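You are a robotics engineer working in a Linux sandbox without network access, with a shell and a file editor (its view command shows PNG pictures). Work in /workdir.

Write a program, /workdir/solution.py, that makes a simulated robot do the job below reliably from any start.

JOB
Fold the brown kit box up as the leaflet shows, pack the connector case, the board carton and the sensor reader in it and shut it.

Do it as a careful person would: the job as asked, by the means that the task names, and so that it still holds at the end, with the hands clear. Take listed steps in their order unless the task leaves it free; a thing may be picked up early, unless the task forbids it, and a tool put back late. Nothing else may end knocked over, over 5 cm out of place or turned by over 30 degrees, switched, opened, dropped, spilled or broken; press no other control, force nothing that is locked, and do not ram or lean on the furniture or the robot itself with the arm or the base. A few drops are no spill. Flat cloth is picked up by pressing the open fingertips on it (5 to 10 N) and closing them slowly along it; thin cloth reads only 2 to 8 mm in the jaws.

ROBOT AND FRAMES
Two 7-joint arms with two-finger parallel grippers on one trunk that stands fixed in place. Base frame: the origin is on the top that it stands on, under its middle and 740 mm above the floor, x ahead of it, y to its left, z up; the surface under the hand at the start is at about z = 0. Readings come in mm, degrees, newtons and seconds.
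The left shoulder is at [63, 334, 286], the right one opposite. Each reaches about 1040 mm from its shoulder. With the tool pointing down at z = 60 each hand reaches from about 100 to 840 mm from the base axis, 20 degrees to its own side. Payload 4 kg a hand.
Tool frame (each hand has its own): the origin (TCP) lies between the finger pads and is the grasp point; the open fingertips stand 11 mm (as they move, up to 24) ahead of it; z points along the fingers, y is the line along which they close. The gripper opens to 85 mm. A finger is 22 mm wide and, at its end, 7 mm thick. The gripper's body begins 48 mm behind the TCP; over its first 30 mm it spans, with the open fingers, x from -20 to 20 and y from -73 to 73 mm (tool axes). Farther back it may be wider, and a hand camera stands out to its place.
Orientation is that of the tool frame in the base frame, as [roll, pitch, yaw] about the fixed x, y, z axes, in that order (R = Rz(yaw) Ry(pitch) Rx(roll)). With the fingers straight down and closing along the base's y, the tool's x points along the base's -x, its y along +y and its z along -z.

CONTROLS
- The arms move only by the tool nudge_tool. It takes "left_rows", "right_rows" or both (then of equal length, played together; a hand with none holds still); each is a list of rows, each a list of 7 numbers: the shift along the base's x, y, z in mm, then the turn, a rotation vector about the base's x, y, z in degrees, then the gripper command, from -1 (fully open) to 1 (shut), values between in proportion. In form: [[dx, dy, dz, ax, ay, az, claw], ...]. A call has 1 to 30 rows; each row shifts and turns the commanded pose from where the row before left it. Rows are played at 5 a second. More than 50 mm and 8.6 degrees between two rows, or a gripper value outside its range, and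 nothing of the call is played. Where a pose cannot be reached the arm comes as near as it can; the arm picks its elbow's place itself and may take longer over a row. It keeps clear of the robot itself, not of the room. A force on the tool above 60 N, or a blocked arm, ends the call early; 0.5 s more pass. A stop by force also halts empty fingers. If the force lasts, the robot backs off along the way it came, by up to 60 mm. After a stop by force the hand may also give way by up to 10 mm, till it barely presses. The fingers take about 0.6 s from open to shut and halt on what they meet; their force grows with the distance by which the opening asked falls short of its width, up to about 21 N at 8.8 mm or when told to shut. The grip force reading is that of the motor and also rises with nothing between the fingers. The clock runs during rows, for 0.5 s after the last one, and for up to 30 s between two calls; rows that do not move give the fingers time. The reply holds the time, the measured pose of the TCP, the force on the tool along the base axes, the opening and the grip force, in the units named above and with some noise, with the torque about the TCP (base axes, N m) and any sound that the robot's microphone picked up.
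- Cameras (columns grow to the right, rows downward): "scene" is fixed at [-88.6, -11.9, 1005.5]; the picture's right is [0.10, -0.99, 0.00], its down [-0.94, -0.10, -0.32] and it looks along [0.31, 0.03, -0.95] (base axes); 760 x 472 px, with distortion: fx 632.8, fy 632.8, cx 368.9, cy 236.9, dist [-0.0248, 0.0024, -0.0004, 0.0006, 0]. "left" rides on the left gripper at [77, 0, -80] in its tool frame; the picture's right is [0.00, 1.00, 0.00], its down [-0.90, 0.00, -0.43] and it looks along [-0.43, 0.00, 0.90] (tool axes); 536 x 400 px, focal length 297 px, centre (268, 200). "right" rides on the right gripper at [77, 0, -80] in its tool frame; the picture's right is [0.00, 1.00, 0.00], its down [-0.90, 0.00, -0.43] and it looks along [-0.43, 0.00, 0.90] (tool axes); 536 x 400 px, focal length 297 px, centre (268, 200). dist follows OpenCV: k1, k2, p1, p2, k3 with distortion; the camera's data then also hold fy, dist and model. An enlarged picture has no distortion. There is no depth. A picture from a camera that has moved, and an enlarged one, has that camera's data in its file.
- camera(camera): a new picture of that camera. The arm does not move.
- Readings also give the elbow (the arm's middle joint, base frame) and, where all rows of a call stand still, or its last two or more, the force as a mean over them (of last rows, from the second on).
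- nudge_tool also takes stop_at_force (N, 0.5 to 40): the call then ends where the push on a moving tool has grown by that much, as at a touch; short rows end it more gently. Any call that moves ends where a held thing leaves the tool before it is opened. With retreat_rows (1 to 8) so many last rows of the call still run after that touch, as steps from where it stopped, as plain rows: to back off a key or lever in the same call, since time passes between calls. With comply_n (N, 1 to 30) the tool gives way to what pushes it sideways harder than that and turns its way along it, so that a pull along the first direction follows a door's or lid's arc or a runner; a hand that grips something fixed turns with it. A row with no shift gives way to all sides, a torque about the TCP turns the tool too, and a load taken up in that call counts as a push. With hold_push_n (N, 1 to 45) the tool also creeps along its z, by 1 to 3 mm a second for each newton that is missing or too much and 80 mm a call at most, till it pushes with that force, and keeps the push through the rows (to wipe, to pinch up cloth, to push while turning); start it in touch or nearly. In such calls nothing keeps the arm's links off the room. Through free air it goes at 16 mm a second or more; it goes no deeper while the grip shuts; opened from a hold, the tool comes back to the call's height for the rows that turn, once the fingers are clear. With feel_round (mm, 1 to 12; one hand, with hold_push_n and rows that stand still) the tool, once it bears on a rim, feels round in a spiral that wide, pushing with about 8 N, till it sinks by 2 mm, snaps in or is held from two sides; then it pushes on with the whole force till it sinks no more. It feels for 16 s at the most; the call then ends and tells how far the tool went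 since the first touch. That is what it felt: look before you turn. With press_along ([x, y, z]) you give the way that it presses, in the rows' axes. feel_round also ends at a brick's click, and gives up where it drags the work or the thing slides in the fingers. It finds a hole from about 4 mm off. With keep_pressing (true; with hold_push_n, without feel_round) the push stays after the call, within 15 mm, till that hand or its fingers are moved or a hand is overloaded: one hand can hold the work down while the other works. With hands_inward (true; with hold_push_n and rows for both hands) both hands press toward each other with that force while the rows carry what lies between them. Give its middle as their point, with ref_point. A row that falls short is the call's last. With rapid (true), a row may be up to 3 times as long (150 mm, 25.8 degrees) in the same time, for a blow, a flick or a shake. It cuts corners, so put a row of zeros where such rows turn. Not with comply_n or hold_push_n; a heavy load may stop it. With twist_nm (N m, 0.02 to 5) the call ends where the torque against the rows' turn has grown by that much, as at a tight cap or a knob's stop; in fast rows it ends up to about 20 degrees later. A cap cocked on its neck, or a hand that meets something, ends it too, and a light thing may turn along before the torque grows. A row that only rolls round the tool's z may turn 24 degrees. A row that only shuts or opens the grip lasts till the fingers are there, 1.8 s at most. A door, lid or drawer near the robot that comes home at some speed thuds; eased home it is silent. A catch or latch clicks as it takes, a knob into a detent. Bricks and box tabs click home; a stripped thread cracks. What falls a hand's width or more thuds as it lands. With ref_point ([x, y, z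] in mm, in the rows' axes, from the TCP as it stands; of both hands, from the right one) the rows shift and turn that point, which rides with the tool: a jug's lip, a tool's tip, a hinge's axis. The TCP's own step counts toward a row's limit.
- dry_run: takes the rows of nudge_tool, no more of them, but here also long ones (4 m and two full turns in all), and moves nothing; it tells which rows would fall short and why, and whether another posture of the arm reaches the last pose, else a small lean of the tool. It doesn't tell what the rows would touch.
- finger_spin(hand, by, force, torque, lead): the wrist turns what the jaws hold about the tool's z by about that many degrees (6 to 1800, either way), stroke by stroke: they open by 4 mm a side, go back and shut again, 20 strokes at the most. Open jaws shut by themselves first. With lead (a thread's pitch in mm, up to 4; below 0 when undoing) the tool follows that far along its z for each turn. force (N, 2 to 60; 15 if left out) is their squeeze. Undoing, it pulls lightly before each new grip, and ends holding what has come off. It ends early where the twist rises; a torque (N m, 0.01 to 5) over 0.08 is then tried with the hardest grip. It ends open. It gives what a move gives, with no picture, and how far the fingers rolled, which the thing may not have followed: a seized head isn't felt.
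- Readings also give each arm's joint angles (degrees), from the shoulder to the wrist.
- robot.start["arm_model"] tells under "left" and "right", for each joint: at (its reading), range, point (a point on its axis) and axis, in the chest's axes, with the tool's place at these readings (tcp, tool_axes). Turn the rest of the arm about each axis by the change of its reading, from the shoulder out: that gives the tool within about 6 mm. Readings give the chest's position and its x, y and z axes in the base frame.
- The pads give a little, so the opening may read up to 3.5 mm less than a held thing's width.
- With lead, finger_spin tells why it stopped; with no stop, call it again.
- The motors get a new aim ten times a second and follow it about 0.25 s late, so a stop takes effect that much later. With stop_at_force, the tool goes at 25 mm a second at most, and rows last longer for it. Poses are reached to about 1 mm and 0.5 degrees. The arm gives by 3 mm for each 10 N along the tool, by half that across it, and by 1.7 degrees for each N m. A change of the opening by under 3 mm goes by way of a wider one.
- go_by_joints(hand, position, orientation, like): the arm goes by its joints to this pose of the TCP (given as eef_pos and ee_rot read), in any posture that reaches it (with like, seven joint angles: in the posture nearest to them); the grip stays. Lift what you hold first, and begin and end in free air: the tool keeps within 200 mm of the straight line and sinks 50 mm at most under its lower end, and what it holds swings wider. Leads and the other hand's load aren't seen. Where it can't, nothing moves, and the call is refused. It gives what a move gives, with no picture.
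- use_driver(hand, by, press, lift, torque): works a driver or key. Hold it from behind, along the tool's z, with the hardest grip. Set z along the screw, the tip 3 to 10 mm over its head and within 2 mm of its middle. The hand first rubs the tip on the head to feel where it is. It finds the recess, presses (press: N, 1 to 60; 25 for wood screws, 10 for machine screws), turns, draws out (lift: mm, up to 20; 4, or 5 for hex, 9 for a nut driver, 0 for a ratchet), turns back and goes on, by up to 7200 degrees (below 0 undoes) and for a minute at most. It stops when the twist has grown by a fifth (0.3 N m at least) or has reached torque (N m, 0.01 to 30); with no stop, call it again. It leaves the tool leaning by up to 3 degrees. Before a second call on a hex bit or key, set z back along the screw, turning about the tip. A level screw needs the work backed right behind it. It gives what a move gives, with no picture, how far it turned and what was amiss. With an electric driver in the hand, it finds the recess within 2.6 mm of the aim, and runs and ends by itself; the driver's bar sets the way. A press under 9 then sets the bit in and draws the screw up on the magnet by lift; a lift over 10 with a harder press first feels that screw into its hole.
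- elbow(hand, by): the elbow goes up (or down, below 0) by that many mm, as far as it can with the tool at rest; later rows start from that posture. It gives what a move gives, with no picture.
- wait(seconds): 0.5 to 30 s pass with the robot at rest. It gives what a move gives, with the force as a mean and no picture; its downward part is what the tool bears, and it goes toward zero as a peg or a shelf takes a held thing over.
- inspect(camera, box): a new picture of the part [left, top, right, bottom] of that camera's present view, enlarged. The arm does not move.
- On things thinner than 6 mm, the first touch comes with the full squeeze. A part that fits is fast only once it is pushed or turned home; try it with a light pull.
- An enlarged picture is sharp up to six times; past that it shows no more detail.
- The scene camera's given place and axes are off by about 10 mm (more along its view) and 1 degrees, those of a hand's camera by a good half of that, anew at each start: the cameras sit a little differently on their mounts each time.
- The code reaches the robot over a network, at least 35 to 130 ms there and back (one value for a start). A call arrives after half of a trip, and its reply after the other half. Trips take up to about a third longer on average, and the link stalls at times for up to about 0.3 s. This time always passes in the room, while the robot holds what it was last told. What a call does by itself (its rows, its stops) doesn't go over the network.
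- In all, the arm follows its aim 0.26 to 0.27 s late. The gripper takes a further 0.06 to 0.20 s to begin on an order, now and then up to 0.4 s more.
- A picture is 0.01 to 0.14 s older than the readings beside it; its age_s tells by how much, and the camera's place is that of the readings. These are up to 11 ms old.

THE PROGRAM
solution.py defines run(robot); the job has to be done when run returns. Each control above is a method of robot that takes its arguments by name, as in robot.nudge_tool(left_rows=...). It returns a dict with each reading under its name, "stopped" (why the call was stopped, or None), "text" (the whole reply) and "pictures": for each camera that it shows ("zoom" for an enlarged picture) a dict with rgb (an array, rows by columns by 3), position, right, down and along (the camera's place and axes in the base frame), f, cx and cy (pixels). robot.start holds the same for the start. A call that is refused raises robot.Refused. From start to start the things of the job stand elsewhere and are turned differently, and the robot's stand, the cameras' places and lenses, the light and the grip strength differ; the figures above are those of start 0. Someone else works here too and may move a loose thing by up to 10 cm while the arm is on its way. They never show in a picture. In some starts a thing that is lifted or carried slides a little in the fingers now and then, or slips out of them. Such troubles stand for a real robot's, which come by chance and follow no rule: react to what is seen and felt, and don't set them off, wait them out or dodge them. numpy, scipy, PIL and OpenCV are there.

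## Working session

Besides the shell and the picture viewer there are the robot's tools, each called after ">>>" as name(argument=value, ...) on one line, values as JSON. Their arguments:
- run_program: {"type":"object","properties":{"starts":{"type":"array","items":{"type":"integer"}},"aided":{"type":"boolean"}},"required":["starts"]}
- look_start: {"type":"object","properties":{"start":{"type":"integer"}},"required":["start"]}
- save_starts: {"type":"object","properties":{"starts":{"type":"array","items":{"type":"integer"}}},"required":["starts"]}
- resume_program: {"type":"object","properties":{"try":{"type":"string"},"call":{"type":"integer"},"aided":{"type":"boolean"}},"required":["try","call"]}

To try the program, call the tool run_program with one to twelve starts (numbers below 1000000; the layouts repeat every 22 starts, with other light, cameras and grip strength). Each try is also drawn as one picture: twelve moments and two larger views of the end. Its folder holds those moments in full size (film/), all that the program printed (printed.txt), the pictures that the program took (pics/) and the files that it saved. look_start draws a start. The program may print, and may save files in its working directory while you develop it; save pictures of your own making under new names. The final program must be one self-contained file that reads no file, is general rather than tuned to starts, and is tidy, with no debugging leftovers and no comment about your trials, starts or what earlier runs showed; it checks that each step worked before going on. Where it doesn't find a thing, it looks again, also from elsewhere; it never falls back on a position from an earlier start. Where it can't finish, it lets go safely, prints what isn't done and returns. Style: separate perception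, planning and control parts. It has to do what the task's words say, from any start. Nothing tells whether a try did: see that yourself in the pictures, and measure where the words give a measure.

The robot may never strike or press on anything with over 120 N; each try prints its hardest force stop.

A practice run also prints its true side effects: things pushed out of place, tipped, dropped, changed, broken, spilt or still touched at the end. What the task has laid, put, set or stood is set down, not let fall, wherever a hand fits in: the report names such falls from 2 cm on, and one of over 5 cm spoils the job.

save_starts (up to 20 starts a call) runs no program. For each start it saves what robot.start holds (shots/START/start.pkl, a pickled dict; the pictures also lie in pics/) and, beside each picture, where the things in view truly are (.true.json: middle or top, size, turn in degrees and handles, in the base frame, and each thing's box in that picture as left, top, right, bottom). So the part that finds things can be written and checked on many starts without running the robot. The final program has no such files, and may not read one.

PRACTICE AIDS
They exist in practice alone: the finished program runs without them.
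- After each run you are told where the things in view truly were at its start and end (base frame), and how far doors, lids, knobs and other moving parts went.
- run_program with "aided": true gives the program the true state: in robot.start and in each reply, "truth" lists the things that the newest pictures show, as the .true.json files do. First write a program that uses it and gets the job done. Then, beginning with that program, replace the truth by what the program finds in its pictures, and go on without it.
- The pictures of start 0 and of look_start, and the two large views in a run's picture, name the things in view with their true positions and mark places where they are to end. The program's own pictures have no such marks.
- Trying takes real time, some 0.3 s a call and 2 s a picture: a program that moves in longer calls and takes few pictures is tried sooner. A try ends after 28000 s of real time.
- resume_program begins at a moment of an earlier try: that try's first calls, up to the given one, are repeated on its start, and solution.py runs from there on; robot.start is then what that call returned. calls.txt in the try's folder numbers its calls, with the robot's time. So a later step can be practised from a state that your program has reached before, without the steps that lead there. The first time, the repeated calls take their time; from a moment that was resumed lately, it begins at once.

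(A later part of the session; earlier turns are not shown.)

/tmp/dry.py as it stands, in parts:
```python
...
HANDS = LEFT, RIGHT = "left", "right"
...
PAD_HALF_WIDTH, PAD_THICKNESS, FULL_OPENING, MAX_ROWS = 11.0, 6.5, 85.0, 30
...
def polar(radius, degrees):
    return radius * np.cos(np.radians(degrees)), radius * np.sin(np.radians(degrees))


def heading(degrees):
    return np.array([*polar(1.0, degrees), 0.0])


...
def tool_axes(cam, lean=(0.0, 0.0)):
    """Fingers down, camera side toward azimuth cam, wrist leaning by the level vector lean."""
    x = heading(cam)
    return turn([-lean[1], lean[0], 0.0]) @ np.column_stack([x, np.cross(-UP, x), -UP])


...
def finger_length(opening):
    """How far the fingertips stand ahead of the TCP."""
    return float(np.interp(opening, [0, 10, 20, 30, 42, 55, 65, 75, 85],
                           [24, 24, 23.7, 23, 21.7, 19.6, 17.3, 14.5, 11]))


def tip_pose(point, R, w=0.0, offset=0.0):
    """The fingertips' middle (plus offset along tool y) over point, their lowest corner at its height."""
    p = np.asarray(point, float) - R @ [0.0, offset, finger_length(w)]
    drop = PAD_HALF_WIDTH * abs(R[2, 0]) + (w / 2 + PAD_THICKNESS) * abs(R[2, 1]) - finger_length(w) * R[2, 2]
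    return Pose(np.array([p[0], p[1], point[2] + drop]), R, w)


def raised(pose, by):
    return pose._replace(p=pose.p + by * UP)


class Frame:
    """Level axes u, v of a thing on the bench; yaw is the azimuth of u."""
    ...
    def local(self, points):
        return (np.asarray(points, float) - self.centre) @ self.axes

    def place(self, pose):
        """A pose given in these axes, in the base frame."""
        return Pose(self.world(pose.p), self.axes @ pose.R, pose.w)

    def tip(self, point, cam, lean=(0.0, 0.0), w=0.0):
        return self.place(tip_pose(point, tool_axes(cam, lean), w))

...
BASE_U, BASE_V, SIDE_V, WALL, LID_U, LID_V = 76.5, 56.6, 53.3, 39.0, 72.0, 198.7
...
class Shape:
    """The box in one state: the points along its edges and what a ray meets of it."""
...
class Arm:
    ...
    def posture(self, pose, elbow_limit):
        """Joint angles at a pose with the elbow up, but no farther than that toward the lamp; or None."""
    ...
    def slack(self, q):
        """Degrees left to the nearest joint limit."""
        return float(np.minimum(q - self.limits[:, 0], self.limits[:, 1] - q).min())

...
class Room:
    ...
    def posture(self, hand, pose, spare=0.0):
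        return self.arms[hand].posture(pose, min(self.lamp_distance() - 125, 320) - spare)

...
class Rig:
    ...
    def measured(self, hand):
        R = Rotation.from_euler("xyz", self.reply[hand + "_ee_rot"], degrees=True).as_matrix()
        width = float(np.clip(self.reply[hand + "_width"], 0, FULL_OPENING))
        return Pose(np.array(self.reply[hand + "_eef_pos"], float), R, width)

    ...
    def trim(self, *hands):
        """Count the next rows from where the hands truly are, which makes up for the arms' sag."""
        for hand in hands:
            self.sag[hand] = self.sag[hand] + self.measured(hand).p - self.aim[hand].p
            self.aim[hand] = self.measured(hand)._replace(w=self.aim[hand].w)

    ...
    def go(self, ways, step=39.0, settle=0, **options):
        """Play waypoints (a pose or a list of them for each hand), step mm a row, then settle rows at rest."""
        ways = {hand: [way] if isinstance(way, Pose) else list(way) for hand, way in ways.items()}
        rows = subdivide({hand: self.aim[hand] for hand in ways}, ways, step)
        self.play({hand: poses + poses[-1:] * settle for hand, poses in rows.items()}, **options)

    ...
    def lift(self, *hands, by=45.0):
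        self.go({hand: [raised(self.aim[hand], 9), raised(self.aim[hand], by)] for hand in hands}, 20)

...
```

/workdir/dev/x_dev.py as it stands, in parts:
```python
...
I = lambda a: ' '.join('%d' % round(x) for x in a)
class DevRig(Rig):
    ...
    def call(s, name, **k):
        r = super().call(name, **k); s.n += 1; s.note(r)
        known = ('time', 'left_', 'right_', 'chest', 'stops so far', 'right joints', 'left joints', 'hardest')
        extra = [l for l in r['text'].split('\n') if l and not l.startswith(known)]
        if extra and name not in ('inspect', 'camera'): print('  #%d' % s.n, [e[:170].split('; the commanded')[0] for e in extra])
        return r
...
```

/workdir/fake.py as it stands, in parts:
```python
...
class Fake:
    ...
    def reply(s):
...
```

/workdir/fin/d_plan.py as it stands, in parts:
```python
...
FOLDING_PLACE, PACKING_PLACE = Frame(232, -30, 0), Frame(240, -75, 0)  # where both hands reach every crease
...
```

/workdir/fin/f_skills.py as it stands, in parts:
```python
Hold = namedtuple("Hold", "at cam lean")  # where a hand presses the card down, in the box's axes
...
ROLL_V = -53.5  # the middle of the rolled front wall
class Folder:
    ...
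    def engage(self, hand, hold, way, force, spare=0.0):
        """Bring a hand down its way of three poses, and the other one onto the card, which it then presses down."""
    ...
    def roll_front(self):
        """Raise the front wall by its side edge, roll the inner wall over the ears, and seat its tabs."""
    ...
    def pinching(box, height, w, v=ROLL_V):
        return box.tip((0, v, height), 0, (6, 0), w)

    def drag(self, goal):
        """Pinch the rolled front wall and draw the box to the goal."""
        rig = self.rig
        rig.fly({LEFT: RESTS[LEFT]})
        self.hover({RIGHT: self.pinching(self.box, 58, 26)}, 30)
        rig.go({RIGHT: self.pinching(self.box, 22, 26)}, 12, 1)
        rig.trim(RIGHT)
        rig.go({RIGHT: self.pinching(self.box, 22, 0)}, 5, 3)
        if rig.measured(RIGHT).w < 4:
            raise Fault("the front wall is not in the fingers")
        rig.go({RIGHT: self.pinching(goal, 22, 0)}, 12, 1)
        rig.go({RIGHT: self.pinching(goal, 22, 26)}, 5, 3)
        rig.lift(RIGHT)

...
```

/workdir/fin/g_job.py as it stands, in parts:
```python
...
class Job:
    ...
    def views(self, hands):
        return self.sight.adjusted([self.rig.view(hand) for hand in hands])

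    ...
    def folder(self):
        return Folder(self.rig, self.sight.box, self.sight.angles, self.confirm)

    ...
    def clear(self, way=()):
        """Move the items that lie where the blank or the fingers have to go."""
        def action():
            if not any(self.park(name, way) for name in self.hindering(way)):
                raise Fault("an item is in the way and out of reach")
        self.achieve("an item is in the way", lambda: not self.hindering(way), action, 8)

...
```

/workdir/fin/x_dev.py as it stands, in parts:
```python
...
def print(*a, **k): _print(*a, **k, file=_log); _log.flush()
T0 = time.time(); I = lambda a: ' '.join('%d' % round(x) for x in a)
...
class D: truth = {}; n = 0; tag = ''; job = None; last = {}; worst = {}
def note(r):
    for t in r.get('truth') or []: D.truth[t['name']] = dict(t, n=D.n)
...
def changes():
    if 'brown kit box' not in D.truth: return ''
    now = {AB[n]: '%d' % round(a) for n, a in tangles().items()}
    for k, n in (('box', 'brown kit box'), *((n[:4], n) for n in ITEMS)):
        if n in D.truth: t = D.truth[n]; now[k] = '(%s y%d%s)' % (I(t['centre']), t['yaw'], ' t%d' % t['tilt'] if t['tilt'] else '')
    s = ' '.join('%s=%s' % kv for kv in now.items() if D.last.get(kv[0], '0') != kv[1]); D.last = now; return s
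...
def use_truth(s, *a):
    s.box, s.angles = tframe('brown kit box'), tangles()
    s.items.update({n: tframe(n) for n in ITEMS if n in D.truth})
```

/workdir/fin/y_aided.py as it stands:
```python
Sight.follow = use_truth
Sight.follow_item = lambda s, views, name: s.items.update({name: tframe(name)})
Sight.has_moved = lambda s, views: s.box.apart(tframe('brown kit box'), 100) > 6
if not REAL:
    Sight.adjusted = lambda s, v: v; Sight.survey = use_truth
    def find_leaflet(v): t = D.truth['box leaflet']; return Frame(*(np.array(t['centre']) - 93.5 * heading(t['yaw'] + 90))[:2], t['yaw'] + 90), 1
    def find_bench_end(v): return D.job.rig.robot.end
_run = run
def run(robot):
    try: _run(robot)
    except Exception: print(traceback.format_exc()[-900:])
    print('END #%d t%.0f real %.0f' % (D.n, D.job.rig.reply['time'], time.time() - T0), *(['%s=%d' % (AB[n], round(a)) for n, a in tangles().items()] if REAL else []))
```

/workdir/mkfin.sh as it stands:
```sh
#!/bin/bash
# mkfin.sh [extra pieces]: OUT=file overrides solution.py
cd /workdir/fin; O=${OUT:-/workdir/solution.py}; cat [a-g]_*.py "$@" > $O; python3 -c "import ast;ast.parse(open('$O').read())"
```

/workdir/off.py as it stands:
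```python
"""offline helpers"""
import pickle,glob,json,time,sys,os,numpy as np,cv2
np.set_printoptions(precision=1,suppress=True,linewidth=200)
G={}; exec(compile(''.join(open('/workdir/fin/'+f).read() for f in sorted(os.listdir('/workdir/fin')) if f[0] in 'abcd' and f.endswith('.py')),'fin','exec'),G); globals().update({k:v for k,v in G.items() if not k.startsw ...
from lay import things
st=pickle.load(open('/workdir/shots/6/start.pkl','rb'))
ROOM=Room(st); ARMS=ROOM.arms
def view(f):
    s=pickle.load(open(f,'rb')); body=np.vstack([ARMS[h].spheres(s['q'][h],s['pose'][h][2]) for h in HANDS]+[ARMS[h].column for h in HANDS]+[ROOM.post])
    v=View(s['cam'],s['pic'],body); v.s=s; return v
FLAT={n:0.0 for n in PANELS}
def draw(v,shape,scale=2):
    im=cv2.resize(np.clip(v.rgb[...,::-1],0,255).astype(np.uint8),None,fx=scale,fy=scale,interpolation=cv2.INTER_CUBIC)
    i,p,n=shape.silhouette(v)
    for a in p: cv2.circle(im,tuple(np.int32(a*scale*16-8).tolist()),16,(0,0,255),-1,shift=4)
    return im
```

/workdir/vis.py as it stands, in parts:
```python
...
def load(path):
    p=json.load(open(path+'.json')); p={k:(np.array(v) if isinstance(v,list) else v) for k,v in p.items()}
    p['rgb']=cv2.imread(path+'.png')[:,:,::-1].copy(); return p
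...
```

View /workdir/runs/053_start6/film.png

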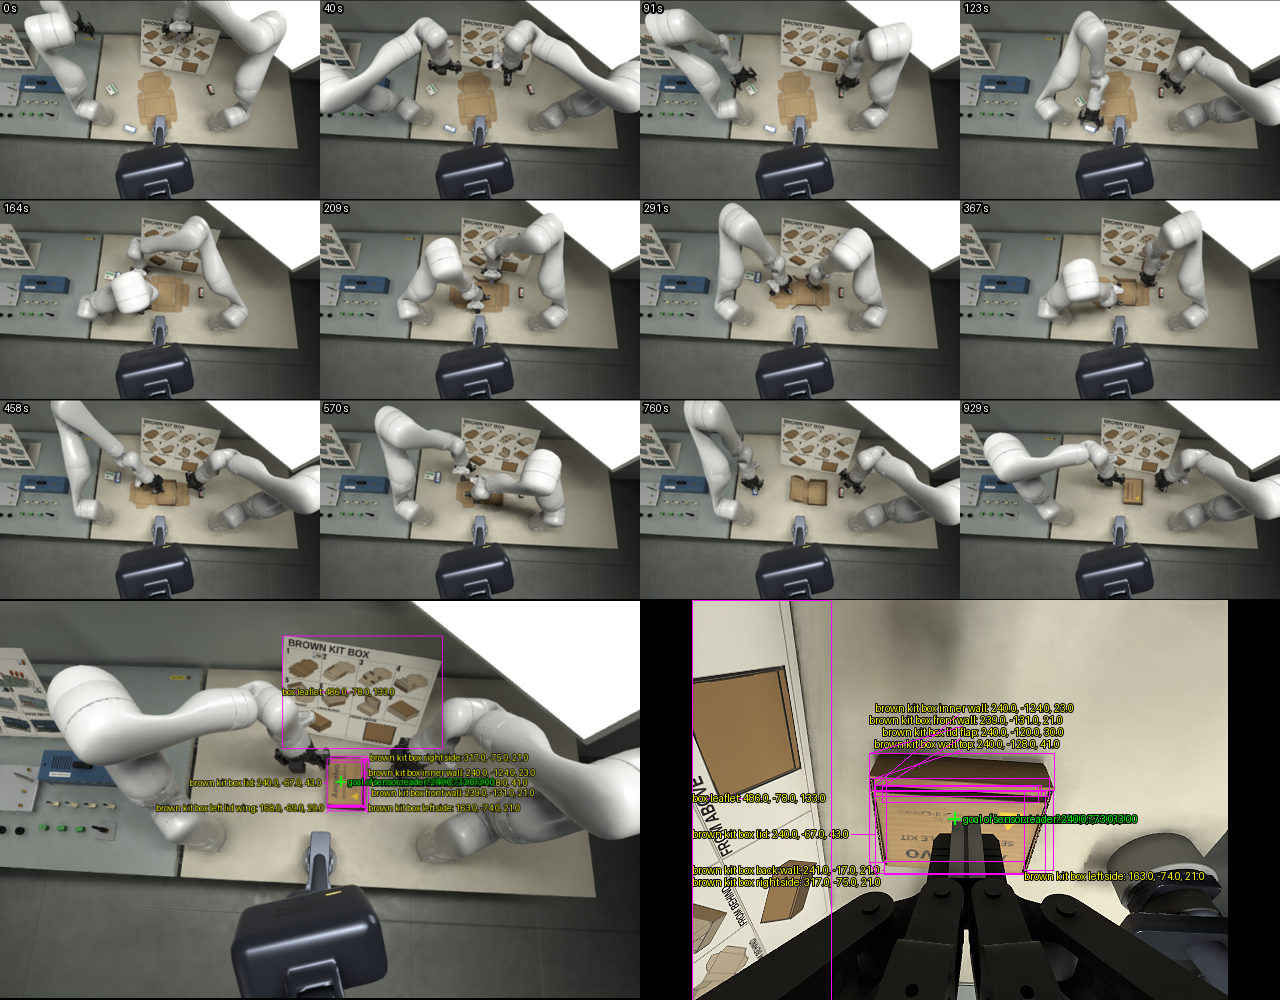

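```bash
cd /workdir; cat > sec.sh <<'E'
#!/bin/bash
# sec.sh RUN START TAG [n-th] : the log of one attempt
awk -v tag="$3" -v nth="${4:-1}" '/^> /{on=0; if (index($0,"> " tag)==1) {c++; if (c==nth) on=1}} on' runs/$1_start$2/log.txt | sed 's/^ *//; s/ t[0-9]* / /; s/ [a-z_]*:1\([0-9]*\)/ :\1/' | cut -c1-${W:-170}
E
chmod +x sec.sh; for s in 6 0 17 9; do ./sec.sh 053 $s roll_front; done; grep -n "def roll_front" solution.py
```

```text
> roll_front #210 real 846
#211 :161 J 
#212 :161 J 
#213 :161 l F1 1 0 w0 z57.7 r F0 0 0 w0 z54.8 
#216 :162 l F0 0 0 w0 z10.1 r F0 0 0 w0 z7.0 
#217 :166 l F-1 5 29 w0 z4.1 r F1 0 3 w0 z-0.3 box=(232 -33 1 y0)
#218 :167 l F0 4 29 w0 z4.1 
#219 :282 l F-1 4 29 w0 z4.1 r F9 -1 4 w0 z0.2 
#220 :283 l F-2 2 29 w0 z4.0 r F7 -2 1 w0 z65.0 FW=75 WT=5 IW=4 fs=86 ffe=87 ns=85 nfe=87 box=(231 -34 1 y0)
#221 :284 l F-2 3 28 w0 z4.0 r F0 0 0 w0 z58.5 FW=35 WT=1 IW=1 ffe=85 nfe=83
#222 :285 l F-2 3 29 w0 z4.0 r F0 0 0 w42 z31.2 
#223 :287 l F-2 3 28 w0 z4.0 r F0 -2 -1 w42 z68.5 FW=91 WT=6 IW=5 fs=85 ffe=90 ns=84 nfe=90
#224 :288 l F-1 2 29 w0 z4.0 r F-3 -1 4 w43 z43.4 WT=72 IW=13 fs=86 ffe=96 ns=86 nfe=96
#225 :289 l F-2 2 28 w0 z4.0 r F2 2 1 w39 z5.7 FW=85 WT=88 IW=40 fs=90 ffe=89 ns=90 nfe=89
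#226 :290 l F-2 1 28 w0 z4.0 r F-1 -2 2 w9 z7.7 FW=90 WT=70 IW=110 fs=89 ffe=90 ns=89 nfe=90
#227 :293 l F-2 2 28 w0 z4.0 r F0 -3 14 w9 z7.6 
#228 :293 l F-2 2 29 w0 z4.0 r F-2 -5 22 w9 z7.6 WT=71 IW=109
#229 :293 l F-2 2 30 w0 z4.0 r F0 -6 27 w9 z7.4 WT=72 IW=108
#230 :293 l F-1 2 29 w0 z4.0 r F0 -6 37 w9 z6.5 WT=80 IW=100 heard: click, click
#231 :294 l F-2 2 29 w0 z4.0 r F1 -3 10 w9 z6.5 WT=81
#232 :295 l F-2 3 28 w0 z4.0 r F0 0 2 w26 z4.2 FW=89 WT=80 IW=98
#233 :296 l F1 0 0 w0 z64.1 r F0 1 0 w26 z74.8 box=(231 -34 2 y0)
#234 :452 J 
#235 :452 J 
#236 :452 l F0 0 -1 w0 z155.9 r F0 -1 -1 w26 z156.5 
> roll_front #215 real 822
#216 :161 J 
#217 :161 J 
#218 :161 l F0 0 0 w0 z57.6 r F0 0 0 w0 z55.1 
#221 :162 l F0 0 0 w0 z12.1 r F-1 0 -1 w0 z7.3 
#222 :166 l F0 5 31 w0 z4.0 r F-1 -1 9 w0 z0.0 box=(234 -33 1 y1)
#223 :167 l F-1 6 28 w0 z4.0 r F0 -1 8 w0 z0.0 
#224 :282 l F-1 5 29 w0 z4.0 r F9 -1 6 w0 z0.0 
#225 :283 l F-2 3 28 w0 z4.1 r F6 -2 2 w0 z65.0 FW=75 WT=6 IW=4 fs=87 ffe=88 ns=84 nfe=87 box=(233 -33 1 y0)
#226 :284 l F-2 2 29 w0 z4.1 r F0 0 0 w0 z58.2 FW=34 WT=1 IW=1 ffe=84 nfe=81
#227 :285 l F-2 2 28 w0 z4.1 r F0 0 0 w42 z28.7 
#228 :287 l F-1 2 29 w0 z4.1 r F0 0 0 w42 z70.3 FW=90 WT=5 IW=4 fs=86 ffe=90 ns=82 nfe=90 box=(233 -34 1 y0)
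#229 :288 l F-1 3 28 w0 z4.1 r F0 1 4 w44 z46.6 FW=91 WT=66 IW=13 ffe=95 ns=84 nfe=99
#230 :289 l F-2 2 28 w0 z4.1 r F-1 4 5 w45 z11.6 WT=99 IW=44 fs=91 ffe=93 ns=91 nfe=93
#231 :290 l F-2 2 29 w0 z4.1 r F0 1 14 w21 z14.9 FW=89 WT=98 IW=57 ffe=90 nfe=90
#232 :293 l F-2 2 28 w0 z4.1 r F-1 0 22 w21 z14.9 
#233 :293 l F-1 2 29 w0 z4.1 r F-3 0 30 w21 z14.9 
#234 :293 l F-2 2 29 w0 z4.1 r F-1 -2 37 w21 z14.1 IW=58
#235 :293 l F-2 2 27 w0 z4.1 r F-3 -1 39 w22 z12.1 
#236 :294 l F-1 3 29 w0 z4.1 r F1 3 17 w22 z12.1 FW=88 IW=59
#237 :295 l F-1 3 28 w0 z4.1 r F1 3 6 w27 z8.2 WT=97 ffe=89 nfe=89
#238 :296 l F0 0 0 w0 z63.9 r F1 0 0 w27 z75.9 FW=86 WT=88 IW=51 BW=1 L=1 ns=90 box=(232 -47 48 y0 t13)
#239 :452 J box=(231 -47 48 y0 t13)
#240 :452 J FW=51 WT=57 IW=33 L=0 fs=88 ffe=85 ns=87 nfe=84 box=(231 -94 2 y-1)
#241 :452 l F0 0 0 w0 z155.8 r F0 0 0 w26 z157.0 
Not done: an item is in the way and out of reach
END #243 real 944 b=0 FW=51 WT=57 IW=33 BW=1 L=0 F=0 fs=88 fw=0 fbe=83 ffe=85 ns=87 nw=0 nbe=81 nfe=84
> roll_front #242 real 871
#243 :161 J 
#244 :161 J 
#245 :161 l F0 -1 0 w0 z57.8 r F-1 0 0 w0 z54.9 
#248 :162 l F0 0 0 w0 z11.2 r F0 0 0 w0 z6.7 
#249 :166 l F-2 2 24 w0 z3.9 r F1 0 4 w0 z-0.1 box=(234 -33 1 y1)
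#250 :167 l F-2 2 28 w0 z3.9 r F1 0 2 w0 z-0.1 
#251 :282 l F-3 0 28 w0 z3.9 r F10 -1 1 w0 z0.0 
#252 :283 l F-3 1 28 w0 z3.9 r F7 -2 -1 w0 z65.5 FW=76 WT=5 IW=3 fs=85 ffe=87 ns=84 nfe=87 box=(233 -33 1 y0)
#253 :284 l F-3 1 28 w0 z3.9 r F0 0 0 w0 z58.6 FW=35 WT=1 IW=1 ffe=83 nfe=82
#254 :285 l F-2 0 27 w0 z3.9 r F0 -1 0 w42 z30.3 
#255 :287 l F-3 1 27 w0 z3.9 r F0 -1 -1 w42 z69.0 FW=91 WT=6 IW=5 fs=83 ffe=90 ns=83 nfe=90
#256 :288 l F-2 1 27 w0 z3.9 r F-1 0 4 w44 z46.2 WT=67 IW=13 fs=84 ffe=101 ns=84 nfe=101
#257 :289 l F-2 1 28 w0 z3.9 r F-1 3 6 w44 z11.1 WT=99 IW=47 fs=91 ffe=93 ns=91 nfe=93
#258 :290 l F-3 1 27 w0 z3.9 r F-2 0 20 w20 z16.0 FW=88 WT=98 IW=59 ffe=90 nfe=90
#259 :293 l F-3 1 27 w0 z3.9 r F-1 -2 24 w20 z16.0 WT=97
#260 :293 l F-2 1 28 w0 z3.9 r F-2 -4 35 w20 z16.0 IW=60
#261 :293 l F-3 1 28 w0 z3.9 r F-3 -5 44 w20 z16.0 
#262 :293 l F-2 1 28 w0 z3.9 r F-3 -4 49 w20 z15.3 
#263 :294 l F-2 2 28 w0 z3.9 r F-3 0 30 w20 z15.3 WT=96 IW=61 ffe=89 nfe=89
#264 :295 l F-2 2 27 w0 z3.9 r F-1 4 6 w27 z7.9 WT=97 IW=60
#265 :296 l F0 0 1 w0 z65.4 r F0 0 0 w27 z74.8 FW=86 WT=87 IW=52 BW=1 L=1 fs=90 fbe=82 ns=90 box=(233 -46 46 y0 t13)
#266 :452 J 
#267 :452 J FW=51 WT=56 IW=34 L=0 fs=87 ffe=84 ns=87 nfe=84 box=(232 -87 2 y-1)
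#268 :452 l F-1 0 0 w0 z155.8 r F0 -1 0 w26 z156.4 
> roll_front #229 real 904
#230 :161 J 
#231 :161 J 
#232 :161 l F1 0 0 w0 z58.0 r F0 0 -1 w0 z55.2 
#235 :162 l F0 0 0 w0 z11.6 r F-1 1 -2 w0 z6.2 
#236 :166 l F0 5 28 w0 z4.1 r F1 0 4 w0 z-0.2 box=(235 -33 1 y1)
#237 :167 l F0 5 28 w0 z4.1 r F0 0 3 w0 z-0.2 
#238 :282 l F0 4 28 w0 z4.1 r F8 0 0 w0 z0.2 
#239 :283 l F-1 3 27 w0 z4.2 r F5 -2 1 w0 z65.9 FW=78 WT=4 IW=3 fs=85 ffe=88 ns=85 nfe=88 box=(233 -33 1 y0)
#240 :284 l F-1 4 29 w0 z4.2 r F0 -1 0 w0 z58.3 FW=36 WT=1 IW=1 ffe=83 nfe=83
#241 :285 l F0 3 28 w0 z4.2 r F0 0 0 w42 z30.2 box=(233 -34 1 y0)
#242 :287 l F-1 2 29 w0 z4.2 r F1 -2 -1 w42 z69.6 FW=91 WT=6 IW=5 fs=83 ffe=90 ns=84 nfe=90 box=(234 -34 1 y0)
#243 :288 l F0 3 29 w0 z4.2 r F-1 1 5 w43 z46.5 WT=68 IW=13 fs=84 ffe=99 nfe=99
#244 :289 l F-1 3 28 w0 z4.2 r F-1 2 7 w42 z10.9 WT=99 IW=50 fs=91 ffe=92 ns=91 nfe=92
#245 :290 l F0 4 28 w0 z4.2 r F-2 -2 24 w19 z17.7 FW=88 WT=97 IW=59 ffe=90 nfe=90
#246 :293 l F-1 2 28 w0 z4.2 r F-2 -3 32 w19 z17.7 IW=60
#247 :293 l F-1 3 28 w0 z4.2 r F-4 -4 41 w19 z17.7 
#248 :293 l F0 4 28 w0 z4.2 r F-5 -4 48 w19 z17.6 
#249 :293 l F-1 3 27 w0 z4.2 r F-4 -6 56 w19 z17.6 WT=96 IW=61
#250 :294 l F1 2 28 w0 z4.2 r F-3 -3 33 w19 z17.6 IW=62 ffe=89
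#251 :295 l F-1 3 28 w0 z4.2 r F0 3 5 w27 z8.0 WT=95 fs=90 ns=90 nfe=89
#252 :296 l F0 0 0 w0 z64.3 r F0 0 -1 w27 z75.3 FW=87 WT=87 IW=55 BW=1 L=1 nbe=80 box=(234 -45 49 y0 t13)
#253 :452 J box=(234 -45 48 y0 t13)
#254 :452 J FW=84 WT=80 IW=51 BW=0 box=(236 -108 116 y-1 t25)
#255 :452 l F-1 0 0 w0 z155.6 r F0 1 -1 w27 z156.2 box=(236 -107 116 y-1 t25)
1262:    def roll_front(self):
```

```bash
cd /workdir
mkdir -p exp; cat > exp/head.py <<'E'

# ---- experiment harness ----
def snap(rig, hand, name):
    p = rig.call('camera', camera=hand)['pictures'][hand]
    cv2.imwrite('e_%s.png' % name, np.asarray(p['rgb'])[..., ::-1])
def begin(robot, end=410.0):
    job = Job(robot); r = job.rig
    job.views = lambda hands: [note(r.call('camera', camera=h)) for h in hands]
    job.views(HANDS); note(r.call('camera', camera='scene')); use_truth(job.sight)
    t = D.truth.get('box leaflet')
    if t: job.room.leaflet = Frame(*(np.array(t['centre']) - 93.5 * heading(t['yaw'] + 90))[:2], t['yaw'] + 90)
    job.room.bench_end = end; job.room.box = Shape(job.sight.box, job.sight.angles).points
    print(changes()); return job
def where(f, hand):
    m = f.rig.measured(hand); a = f.rig.aim[hand]
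    print('     tip', I(f.box.local(m.p + m.R[:, 2] * finger_length(m.w))), 'aim', I(f.box.local(a.p + a.R[:, 2] * finger_length(a.w))), 'w %.1f/%.1f grip %.0f' % (m.w, a.w, f.rig.reply[hand + '_finger_force']))
def run(robot):
    try: experiment(begin(robot))
    except Exception: print(traceback.format_exc()[-900:])
    print('END real %.0f' % (time.time() - T0))
E
cat > mkexp.sh <<'E'
#!/bin/bash
cd /workdir; ./mkfin.sh x_dev.py y_aided.py ../exp/head.py ../exp/$1.py
E
chmod +x mkexp.sh
cat > exp/roll1.py <<'E'
def experiment(job):
    self = job.folder(); rig, box = self.rig, self.box
    def beside(a, off, z=0.0):
        reach, height = polar(68, a)
        return box.tip((71.2 + PAD_HALF_WIDTH + off, -BASE_V - reach, height + z), 0)
    def astride(v, z, w=42.0):
        return box.tip((0, v - w / 2, z), 0, (np.interp(v, (-130, -60), (16, 6)), 0), w)
    def wall(a):
        reach, height = polar(68, a)
        return astride(-BASE_V - reach - 8, height)
    def roof(a):
        reach, height = polar(33, a)
        return astride(-BASE_V + reach - polar(8, a)[1], 42.5 + height)
    self.engage(RIGHT, Hold((-3, 20), 90, (10, 31)), [beside(0, 8, 55), beside(0, 8, 6), beside(0, 6, -1)], 28, 50)
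    rig.go({RIGHT: beside(0, -5, -1)}, 4, 1)
    rig.go({RIGHT: [beside(a, -5, -1) for a in (*range(5, 45, 5), 50, 60, 70, 80)]}, 8)
    rig.go({RIGHT: [beside(70, -4), beside(60, 10)]}, 15)
    rig.go({RIGHT: [beside(60, 10, 20), astride(-BASE_V - 88, 80), astride(-BASE_V - 88, 28)]}, 25, 1)
    rig.trim(RIGHT)
    rig.go({RIGHT: [wall(a) for a in range(30, 91, 15)]}, 10); where(self, RIGHT)
    rig.go({RIGHT: [roof(a) for a in range(75, -1, -15)]}, 6); where(self, RIGHT); snap(rig, RIGHT, '0')
    for z in (30, 20, 14, 7):
        rig.go({RIGHT: astride(-24.5, z, 39)}, 5); where(self, RIGHT); snap(rig, RIGHT, '1_%02d' % (50 - z))
    for w in (32, 26, 16, 0):
        rig.go({RIGHT: self.pinching(box, 7, w, -59 + max(w, 11) / 2)}, 4, 1); where(self, RIGHT); snap(rig, RIGHT, '2_%02d' % (50 - w))
E
./mkexp.sh roll1; sed -n 210,216p runs/053_start0/calls.txt | cut -c1-150
```

```text
210 422.8 s nudge_tool
211 425.9 s go_by_joints
212 428.0 s go_by_joints
213 429.0 s nudge_tool
214 429.1 s camera
215 429.1 s camera
216 436.9 s go_by_joints
```

>>> resume_program(try="053_start0", call=215, aided=true)

```text
start 0: the program ran to its end; ended at 471 s after 34 calls; force stops 0; side effects: kit box is still touched; kit box front is still touched; kit box inner is still touched; picture: runs/054_start0/film.png
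truly, at the start (base frame, mm): brown kit box middle [152.0, -25.0, 2.0], turned -60.0 degrees; connector case middle [272.0, 316.0, 9.0], turned -127.0 degrees; brown kit box inside top [154.0, -24.0, 3.0], turned -60.0 degrees; board carton middle [183.0, 201.0, 9.0], turned 22.0 degrees; sensor reader middle [236.0, -201.0, 9.0], turned -159.0 degrees; box leaflet middle [518.0, -38.0, 133.0], turned -89.0 degrees; brown kit box right lid wing middle [325.0, -24.0, 2.0], turned to 0.0 degrees (shut 90.0, open 0.0); brown kit box right back ear middle [266.0, -70.0, 2.0], turned to 0.0 degrees (shut 90.0, open 0.0); brown kit box lid flap middle [337.0, 82.0, 2.0], turned to 0.0 degrees (shut 90.0, open 0.0); brown kit box lid middle [280.0, 49.0, 2.0], turned to -0.0 degrees (shut 90.0, open 0.0); brown kit box back wall middle [218.0, 13.0, 2.0], turned to -0.0 degrees (shut 90.0, open 0.0); brown kit box right side middle [201.0, -108.0, 2.0], turned to 0.0 degrees (shut 90.0, open 0.0); brown kit box left lid wing middle [239.0, 124.0, 2.0], turned to 0.0 degrees (shut 90.0, open 0.0); brown kit box left back ear middle [170.0, 96.0, 2.0], turned to 0.0 degrees (shut 90.0, open 0.0); brown kit box right front ear middle [134.0, -147.0, 2.0], turned to -0.0 degrees (shut 90.0, open 0.0); brown kit box left side middle [104.0, 58.0, 2.0], turned to 0.0 degrees (shut 90.0, open 0.0)
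truly, at the end (base frame, mm): brown kit box middle [234.0, -33.0, 1.0], turned 1.0 degrees; connector case middle [323.0, 278.0, 9.0], turned -90.0 degrees; brown kit box inside top [234.0, -32.0, 3.0], turned 1.0 degrees; board carton middle [320.0, 357.0, 9.0], turned 90.0 degrees; sensor reader middle [325.0, -245.0, 9.0], turned -90.0 degrees; brown kit box wall top middle [235.0, -88.0, 41.0], turned to 80.5 degrees (shut 90.0, open 0.0); brown kit box inner wall middle [235.0, -79.0, 23.0], turned to 85.2 degrees (shut 90.0, open 0.0); brown kit box front wall middle [235.0, -90.0, 21.0], turned to 88.2 degrees (shut 90.0, open 0.0); brown kit box right front ear middle [287.0, -86.0, 21.0], turned to 89.4 degrees (shut 90.0, open 0.0); brown kit box back wall middle [233.0, 43.0, 1.0], turned to 0.3 degrees (shut 90.0, open 0.0); brown kit box left front ear middle [183.0, -88.0, 21.0], turned to 89.4 degrees (shut 90.0, open 0.0); brown kit box right back ear middle [287.0, 24.0, 20.0], turned to 82.9 degrees (shut 90.0, open 0.0); brown kit box left back ear middle [179.0, 22.0, 21.0], turned to 82.0 degrees (shut 90.0, open 0.0); brown kit box right side middle [310.0, -32.0, 21.0], turned to 90.7 degrees (shut 90.0, open 0.0); brown kit box left side middle [158.0, -35.0, 21.0], turned to 90.6 degrees (shut 90.0, open 0.0); brown kit box lid middle [231.0, 114.0, 2.0], turned to -0.0 degrees (shut 90.0, open 0.0)
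truly, parts that move: brown kit box right lid wing turns from 90 (shut) to 0 (open) degrees: 0 at the start, 0 to 0.3 on the way, 0.3 at the end; brown kit box right back ear turns from 90 (shut) to 0 (open) degrees: 0 at the start, -78.3 to 158.2 on the way, 82.9 at the end; brown kit box lid flap turns from 90 (shut) to 0 (open) degrees: 0 at the start, 0 to 0.1 on the way, 0.1 at the end; brown kit box lid turns from 90 (shut) to 0 (open) degrees: -0 at the start, -0.1 to 0.2 on the way, -0 at the end; brown kit box back wall turns from 90 (shut) to 0 (open) degrees: -0 at the start, -0.2 to 0.3 on the way, 0.3 at the end; brown kit box right side turns from 90 (shut) to 0 (open) degrees: 0 at the start, 0 to 160.6 on the way, 90.7 at the end; brown kit box left lid wing turns from 90 (shut) to 0 (open) degrees: 0 at the start, 0 to 1.3 on the way, 1.2 at the end; brown kit box left back ear turns from 90 (shut) to 0 (open) degrees: 0 at the start, -77.7 to 157.5 on the way, 82 at the end
```

```bash
cd /workdir; tail -n 24 runs/054_start0/log.txt | sed 's/^ *//; s/ t[0-9]* [a-z_]*:[0-9]*//; s/l F[-0-9 ]* w0 z[0-9.]*//' | cut -c1-150; python3 - <<'E'
import cv2,glob,numpy as np
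fs=sorted(glob.glob('/workdir/runs/054_start0/e_*.png'))
ims=[cv2.resize(cv2.imread(f)[110:330,158:378],None,fx=1.8,fy=1.8,interpolation=cv2.INTER_CUBIC) for f in fs]
for i,f in zip(ims,fs): cv2.putText(i,f[-10:-4],(3,14),0,.5,(0,255,255),1)
cv2.imwrite('/workdir/v/a.png',np.vstack([np.hstack(ims[k:k+3]) for k in (0,3,6)]))
E
```

```text
#13  r F7 -2 2 w0 z65.3 FW=75 WT=5 IW=4 fs=86 ffe=87 ns=84 nfe=87 box=(234 -33 1 y1)
#14  r F0 0 0 w0 z57.7 FW=35 WT=1 IW=1 ffe=83 nfe=82
#15  r F0 0 0 w42 z29.1 
#16  r F-1 -1 0 w41 z69.7 FW=90 WT=6 IW=4 fs=85 ffe=90 ns=83 nfe=90
tip 0 -87 70 aim 0 -86 69 w 41.4/42.0 grip 0
#17  r F0 0 5 w44 z46.1 FW=91 WT=68 IW=13 ffe=96 ns=85 nfe=98
tip 1 -43 46 aim 0 -45 44 w 44.2/42.0 grip 1
#19  r F1 1 5 w42 z33.8 WT=92 IW=12 fs=90 ns=90 nfe=96
tip 1 -42 34 aim 0 -44 31 w 42.2/39.0 grip 0
#21  r F1 2 6 w44 z25.1 WT=98 IW=19 fs=91 ffe=94 ns=91 nfe=94
tip 1 -41 25 aim 0 -44 21 w 43.5/39.0 grip 2
#23  r F-1 2 6 w44 z18.7 WT=99 IW=33 ffe=93 nfe=93
tip 1 -42 19 aim 0 -44 15 w 44.3/39.0 grip 2
#25  r F0 3 4 w43 z9.8 WT=98 IW=48 ffe=91 nfe=91
tip 0 -41 10 aim 0 -44 8 w 42.6/39.0 grip 2
#27  r F0 0 2 w33 z9.0 FW=90 WT=97 IW=44 ffe=90 nfe=90
tip 0 -43 9 aim 0 -43 8 w 32.8/32.0 grip 1
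#29  r F-1 1 -1 w28 z8.5 WT=98 IW=52
tip 0 -45 9 aim 0 -46 8 w 27.5/26.0 grip 3
#31  r F-1 6 0 w23 z8.5 FW=88 WT=95 IW=62 nfe=89
tip 0 -48 9 aim 0 -51 8 w 23.1/16.0 grip 12
#33  r F-3 6 2 w18 z8.9 WT=81 IW=85 ffe=89
tip 0 -51 9 aim 0 -54 8 w 17.8/0.0 grip 15
END real 779
```

View /workdir/v/a.png

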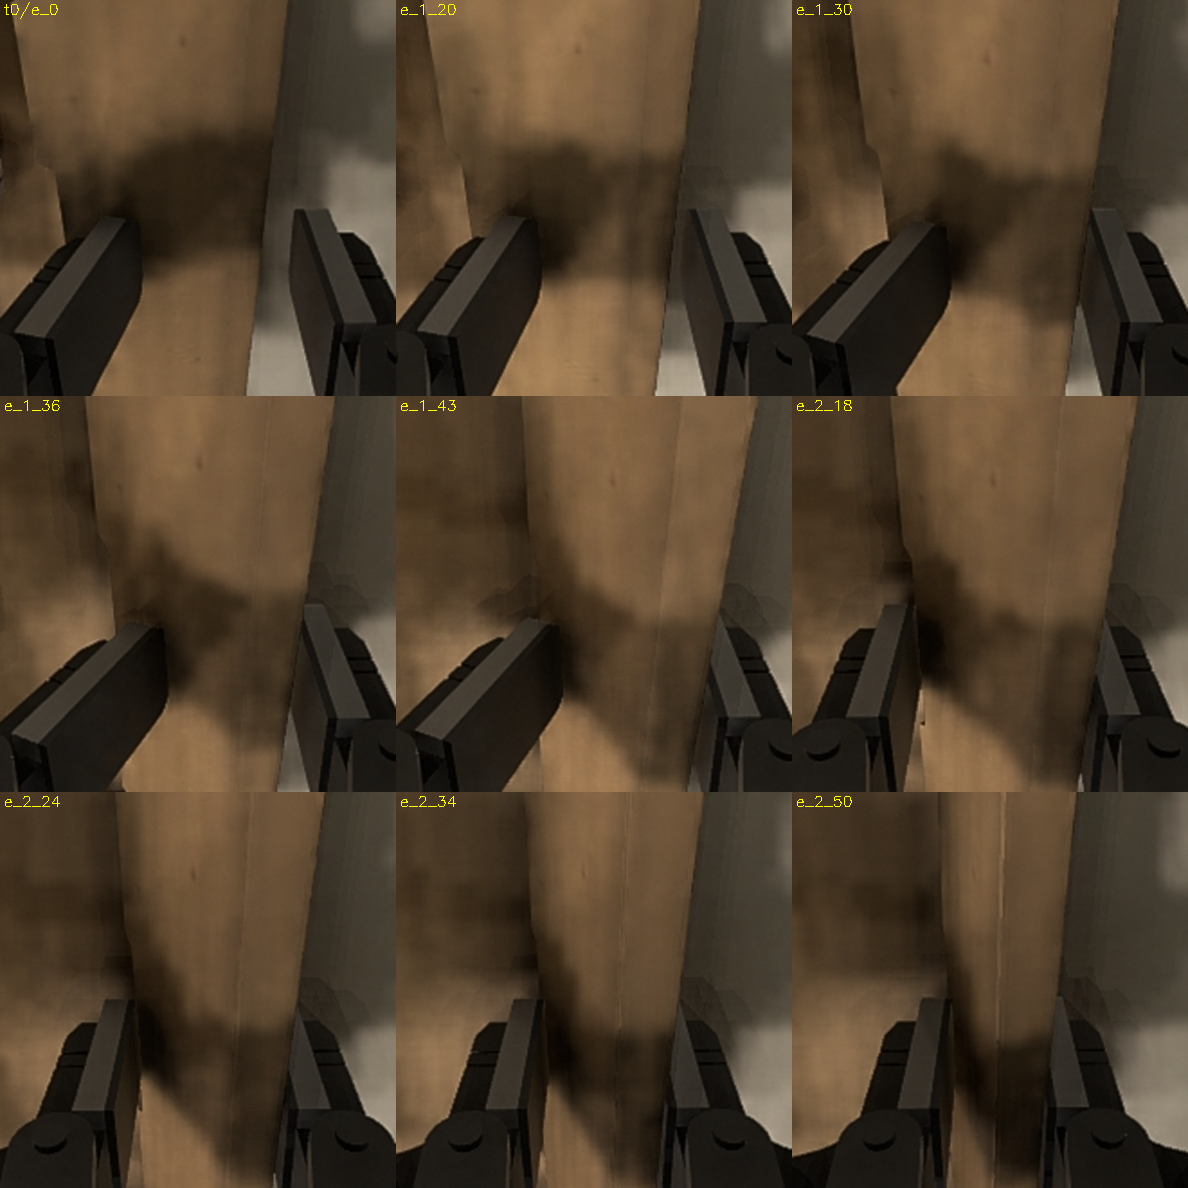

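```bash
cd /workdir
python3 - <<'E'
import re
s=open('/workdir/fin/f_skills.py').read()
a=s.index('    def roll_front(self):'); b=s.index('    def drag(self, goal):')
new='''    def roll_front(self):
        """Raise the front wall by its side edge, roll the inner wall over the ears, and seat its tabs."""
        rig, box = self.rig, self.box

        def beside(a, off, z=0.0):
            reach, height = polar(68, a)
            return box.tip((71.2 + PAD_HALF_WIDTH + off, -BASE_V - reach, height + z), 0)

        def astride(v, z, w=42.0, tilt=0.0):
            """v and z are those of the inner pad's end; with the wrist tilted outward, that pad does not curl under load."""
            pose = tip_pose((0, v, z), tool_axes(0, (np.interp(v, (-130, -60), (16, 6)) + tilt / 4, -tilt)), w, -w / 2)
            return box.place(raised(pose, -(w + PAD_THICKNESS) * np.sin(np.radians(tilt))))

        def wall(a):
            reach, height = polar(68, a)
            return astride(-BASE_V - reach - 8, height)

        def roof(a):
            reach, height = polar(33, a)
            return astride(-BASE_V + reach - polar(8, a)[1], 42.5 + height, tilt=np.interp(a, (15, 75), (15, 0)))
        self.engage(RIGHT, Hold((-3, 20), 90, (10, 31)), [beside(0, 8, 55), beside(0, 8, 6), beside(0, 6, -1)], 28, 50)
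        rig.go({RIGHT: beside(0, -5, -1)}, 4, 1)
        rig.go({RIGHT: [beside(a, -5, -1) for a in (*range(5, 45, 5), 50, 60, 70, 80)]}, 8)
        rig.go({RIGHT: [beside(70, -4), beside(60, 10)]}, 15)
        rig.go({RIGHT: [beside(60, 10, 20), astride(-BASE_V - 88, 80), astride(-BASE_V - 88, 28)]}, 25, 1)
        rig.trim(RIGHT)
        rig.go({RIGHT: [wall(a) for a in range(30, 91, 15)]}, 10)
        rig.go({RIGHT: [roof(a) for a in range(75, -1, -15)]}, 6)
        rig.go({RIGHT: astride(-24.5, 12, 42, 15)}, 5)
        for v in (-24.5, -21, -19):
            rig.go({RIGHT: astride(v, 3.5, v + 62)}, 4, 1)
            rig.go({RIGHT: [self.pinching(box, 3.5, w, -59 + max(w, 11) / 2) for w in (32, 26, 21, 16, 11, 6, 0)]}, 4, 2)
            if rig.measured(RIGHT).w < 12:
                break
        rig.sounds.clear()
        for _ in range(3):
            rig.go({RIGHT: [self.pinching(box, z, w) for z, w in ((4, 14), (4, 14), (4, 14), (12, 14), (12, 0))]}, 4, 3)
            rig.go({RIGHT: self.pinching(box, -2, 0)}, 3, 1)
            if rig.sounds:
                break
        rig.go({RIGHT: [self.pinching(box, 8, 0), astride(-19, 8)]}, 3, 3)
        rig.lift(RIGHT, by=70)
        rig.lift(LEFT)

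    @staticmethod
    def pinching(box, height, w, v=ROLL_V):
        return box.tip((0, v, height), 0, (6, 0), w)

'''
open('/workdir/fin/f_skills.py','w').write(s[:a]+new+s[b:])
E
cat > exp/roll2.py <<'E'
def experiment(job):
    f = job.folder(); go = job.rig.go; k = [0]
    def g(*a, **o):
        go(*a, **o); k[0] += 1
        if k[0] > 6: where(f, RIGHT)
        if k[0] in (8, 9, 10, 11): snap(job.rig, RIGHT, '%02d' % k[0])
    job.rig.go = g
    f.roll_front()
E
./mkexp.sh roll2; cat > /tmp/t.py <<'E'
from off import *
for tilt in (0,15):
    w=42; pose = tip_pose((0, -24.5, 12), tool_axes(0, (6 + tilt / 4, -tilt)), w, -w / 2); pose=raised(pose, -(w + PAD_THICKNESS) * np.sin(np.radians(tilt)))
    print(tilt,[ (pose.p+pose.R@[x,y,finger_length(w)]) for y in (-21,21,27.5) for x in (-11,)])
    q=ROOM.posture(RIGHT,FOLDING_PLACE.place(pose),50); print(q,ARMS[RIGHT].slack(q))
E
PYTHONPATH=. python3 /tmp/t.py
```

```text
Traceback (most recent call last):
  File "/tmp/t.py", line 1, in <module>
    from off import *
  File "/workdir/off.py", line 2, in <module>
    import pickle,glob,json,time,sys,os,numpy as np,cv2
ModuleNotFoundError: No module named 'cv2'
```

```bash
cd /workdir; python3 - < /tmp/t.py
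```

```text
0 [array([-10.9, -24.5,  14.3]), array([-10.9, -66.5,  14.3]), array([-10.9, -73. ,  14.3])]
[ 58.5  32.7  10.5 129.  -25.   24.8 -26.2] 16.035201473015917
15 [array([-10.8, -24.7,  15.6]), array([-11.8, -65.3,   4.8]), array([-11.9, -71.6,   3.1])]
[ 53.6  35.4  22.8 137.9 -76.4  31.9  39.2] 7.114940417581039
```

```bash
cd /workdir; sed -i 's/def astride(v, z, w=42.0, tilt=0.0)/def astride(v, z, w=37.0, tilt=0.0)/; s/astride(-24.5, 12, 42, 15)/astride(-24.5, 12, tilt=15)/; s/astride(v, 3.5, v + 62)/astride(v, 3.5, v + 61.5)/; s/astride(-19, 8)\]/astride(-24.5, 8)]/' fin/f_skills.py; ./mkexp.sh roll2
```

```text
(no output)
```

>>> resume_program(try="053_start0", call=215, aided=true)

```text
start 0: the program ran to its end; ended at 493 s after 33 calls; force stops 0; side effects: none; picture: runs/055_start0/film.png
truly, at the start (base frame, mm): brown kit box middle [152.0, -25.0, 2.0], turned -60.0 degrees; connector case middle [272.0, 316.0, 9.0], turned -127.0 degrees; brown kit box inside top [154.0, -24.0, 3.0], turned -60.0 degrees; board carton middle [183.0, 201.0, 9.0], turned 22.0 degrees; sensor reader middle [236.0, -201.0, 9.0], turned -159.0 degrees; box leaflet middle [518.0, -38.0, 133.0], turned -89.0 degrees; brown kit box right lid wing middle [325.0, -24.0, 2.0], turned to 0.0 degrees (shut 90.0, open 0.0); brown kit box right back ear middle [266.0, -70.0, 2.0], turned to 0.0 degrees (shut 90.0, open 0.0); brown kit box lid flap middle [337.0, 82.0, 2.0], turned to 0.0 degrees (shut 90.0, open 0.0); brown kit box lid middle [280.0, 49.0, 2.0], turned to -0.0 degrees (shut 90.0, open 0.0); brown kit box back wall middle [218.0, 13.0, 2.0], turned to -0.0 degrees (shut 90.0, open 0.0); brown kit box right side middle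 [201.0, -108.0, 2.0], turned to 0.0 degrees (shut 90.0, open 0.0); brown kit box left lid wing middle [239.0, 124.0, 2.0], turned to 0.0 degrees (shut 90.0, open 0.0); brown kit box left back ear middle [170.0, 96.0, 2.0], turned to 0.0 degrees (shut 90.0, open 0.0); brown kit box right front ear middle [134.0, -147.0, 2.0], turned to -0.0 degrees (shut 90.0, open 0.0); brown kit box left side middle [104.0, 58.0, 2.0], turned to 0.0 degrees (shut 90.0, open 0.0)
truly, at the end (base frame, mm): brown kit box middle [234.0, -34.0, 2.0], turned 1.0 degrees; connector case middle [323.0, 278.0, 9.0], turned -90.0 degrees; brown kit box inside top [234.0, -32.0, 3.0], turned 1.0 degrees; board carton middle [320.0, 357.0, 9.0], turned 90.0 degrees; sensor reader middle [325.0, -245.0, 9.0], turned -90.0 degrees; brown kit box right back ear middle [287.0, 23.0, 21.0], turned to 82.9 degrees (shut 90.0, open 0.0); brown kit box left back ear middle [177.0, 22.0, 22.0], turned to 82.0 degrees (shut 90.0, open 0.0); brown kit box back wall middle [232.0, 43.0, 2.0], turned to 0.2 degrees (shut 90.0, open 0.0); brown kit box right side middle [311.0, -32.0, 21.0], turned to 89.1 degrees (shut 90.0, open 0.0); brown kit box right front ear middle [288.0, -89.0, 21.0], turned to 82.6 degrees (shut 90.0, open 0.0); brown kit box left side middle [156.0, -35.0, 21.0], turned to 86.9 degrees (shut 90.0, open 0.0); brown kit box left front ear middle [181.0, -91.0, 22.0], turned to 82.2 degrees (shut 90.0, open 0.0); brown kit box front wall middle [235.0, -110.0, 2.0], turned to 2.8 degrees (shut 90.0, open 0.0); brown kit box wall top middle [236.0, -133.0, 4.0], turned to 0.4 degrees (shut 90.0, open 0.0); brown kit box inner wall middle [236.0, -155.0, 5.0], turned to 0.9 degrees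 (shut 90.0, open 0.0); brown kit box lid middle [231.0, 114.0, 2.0], turned to -0.0 degrees (shut 90.0, open 0.0)
truly, parts that move: brown kit box right lid wing turns from 90 (shut) to 0 (open) degrees: 0 at the start, 0 to 0.3 on the way, 0.3 at the end; brown kit box right back ear turns from 90 (shut) to 0 (open) degrees: 0 at the start, 0 to 82.9 on the way, 82.9 at the end; brown kit box lid flap turns from 90 (shut) to 0 (open) degrees: 0 at the start, 0 to 0.1 on the way, 0.1 at the end; brown kit box lid turns from 90 (shut) to 0 (open) degrees: -0 at the start, -0 to -0 on the way, -0 at the end; brown kit box back wall turns from 90 (shut) to 0 (open) degrees: -0 at the start, -0 to 0.3 on the way, 0.2 at the end; brown kit box right side turns from 90 (shut) to 0 (open) degrees: 0 at the start, 0 to 89.1 on the way, 89.1 at the end; brown kit box left lid wing turns from 90 (shut) to 0 (open) degrees: 0 at the start, 0 to 1.2 on the way, 1.2 at the end; brown kit box left back ear turns from 90 (shut) to 0 (open) degrees: 0 at the start, 0 to 82 on the way, 82 at the end
```

```bash
cd /workdir; cat > ex.sh <<'E'
#!/bin/bash
d=${2:-$(ls -d runs/* | tail -1)}; tail -n ${1:-30} $d/log.txt | sed 's/^ *//; s/ t[0-9]* [a-z_]*:[0-9]*//' | sed "${S:-s/x/x/}" | cut -c1-${W:-150}
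E
chmod +x ex.sh; S='s/l F[-0-9 ]* w0 z[0-9.]*//' ./ex.sh 28
```

```text
tip 1 -84 69 aim 0 -83 69 w 37.1/37.0 grip 0
#18  r F0 1 0 w37 z37.4 
tip -1 -41 38 aim 0 -41 40 w 37.1/37.0 grip 0
#20  r F0 -2 6 w38 z9.3 FW=2
tip -1 -43 10 aim 0 -42 9 w 37.5/37.0 grip 0
#22  r F0 1 2 w38 z4.6 
tip -1 -43 5 aim 0 -43 5 w 37.5/37.0 grip 0
#24  r F0 0 2 w0 z3.7 FW=3
tip 0 -53 4 aim 0 -54 5 w 0.0/0.0 grip 11
#25  r F-1 -1 1 w0 z12.0 
tip 0 -53 12 aim 0 -54 13 w 0.0/0.0 grip 16
#26  r F0 -4 14 w0 z3.4 
tip -1 -53 4 aim 0 -54 -1 w 0.0/0.0 grip 11
#27  r F0 1 0 w0 z11.8 box=(234 -34 1 y1)
tip -1 -54 12 aim 0 -54 13 w 0.0/0.0 grip 17
#28  r F-2 -4 14 w0 z3.5 
tip -1 -55 4 aim 0 -54 -1 w 0.0/0.0 grip 11
#29  r F0 0 0 w0 z11.3 
tip 0 -54 11 aim 0 -54 13 w 0.0/0.0 grip 17
#30  r F-2 -2 14 w0 z3.4 
tip -1 -54 4 aim 0 -54 -1 w 0.0/0.0 grip 11
#31  r F0 0 0 w37 z8.5 
tip 0 -44 9 aim 0 -43 9 w 36.8/37.0 grip 0
#32  r F0 0 0 w37 z78.7 
tip 1 -44 79 aim 0 -43 79 w 36.8/37.0 grip 0
#33  box=(234 -34 2 y1)
tip 1 -44 78 aim 0 -43 79 w 36.8/37.0 grip 0
END real 90
```

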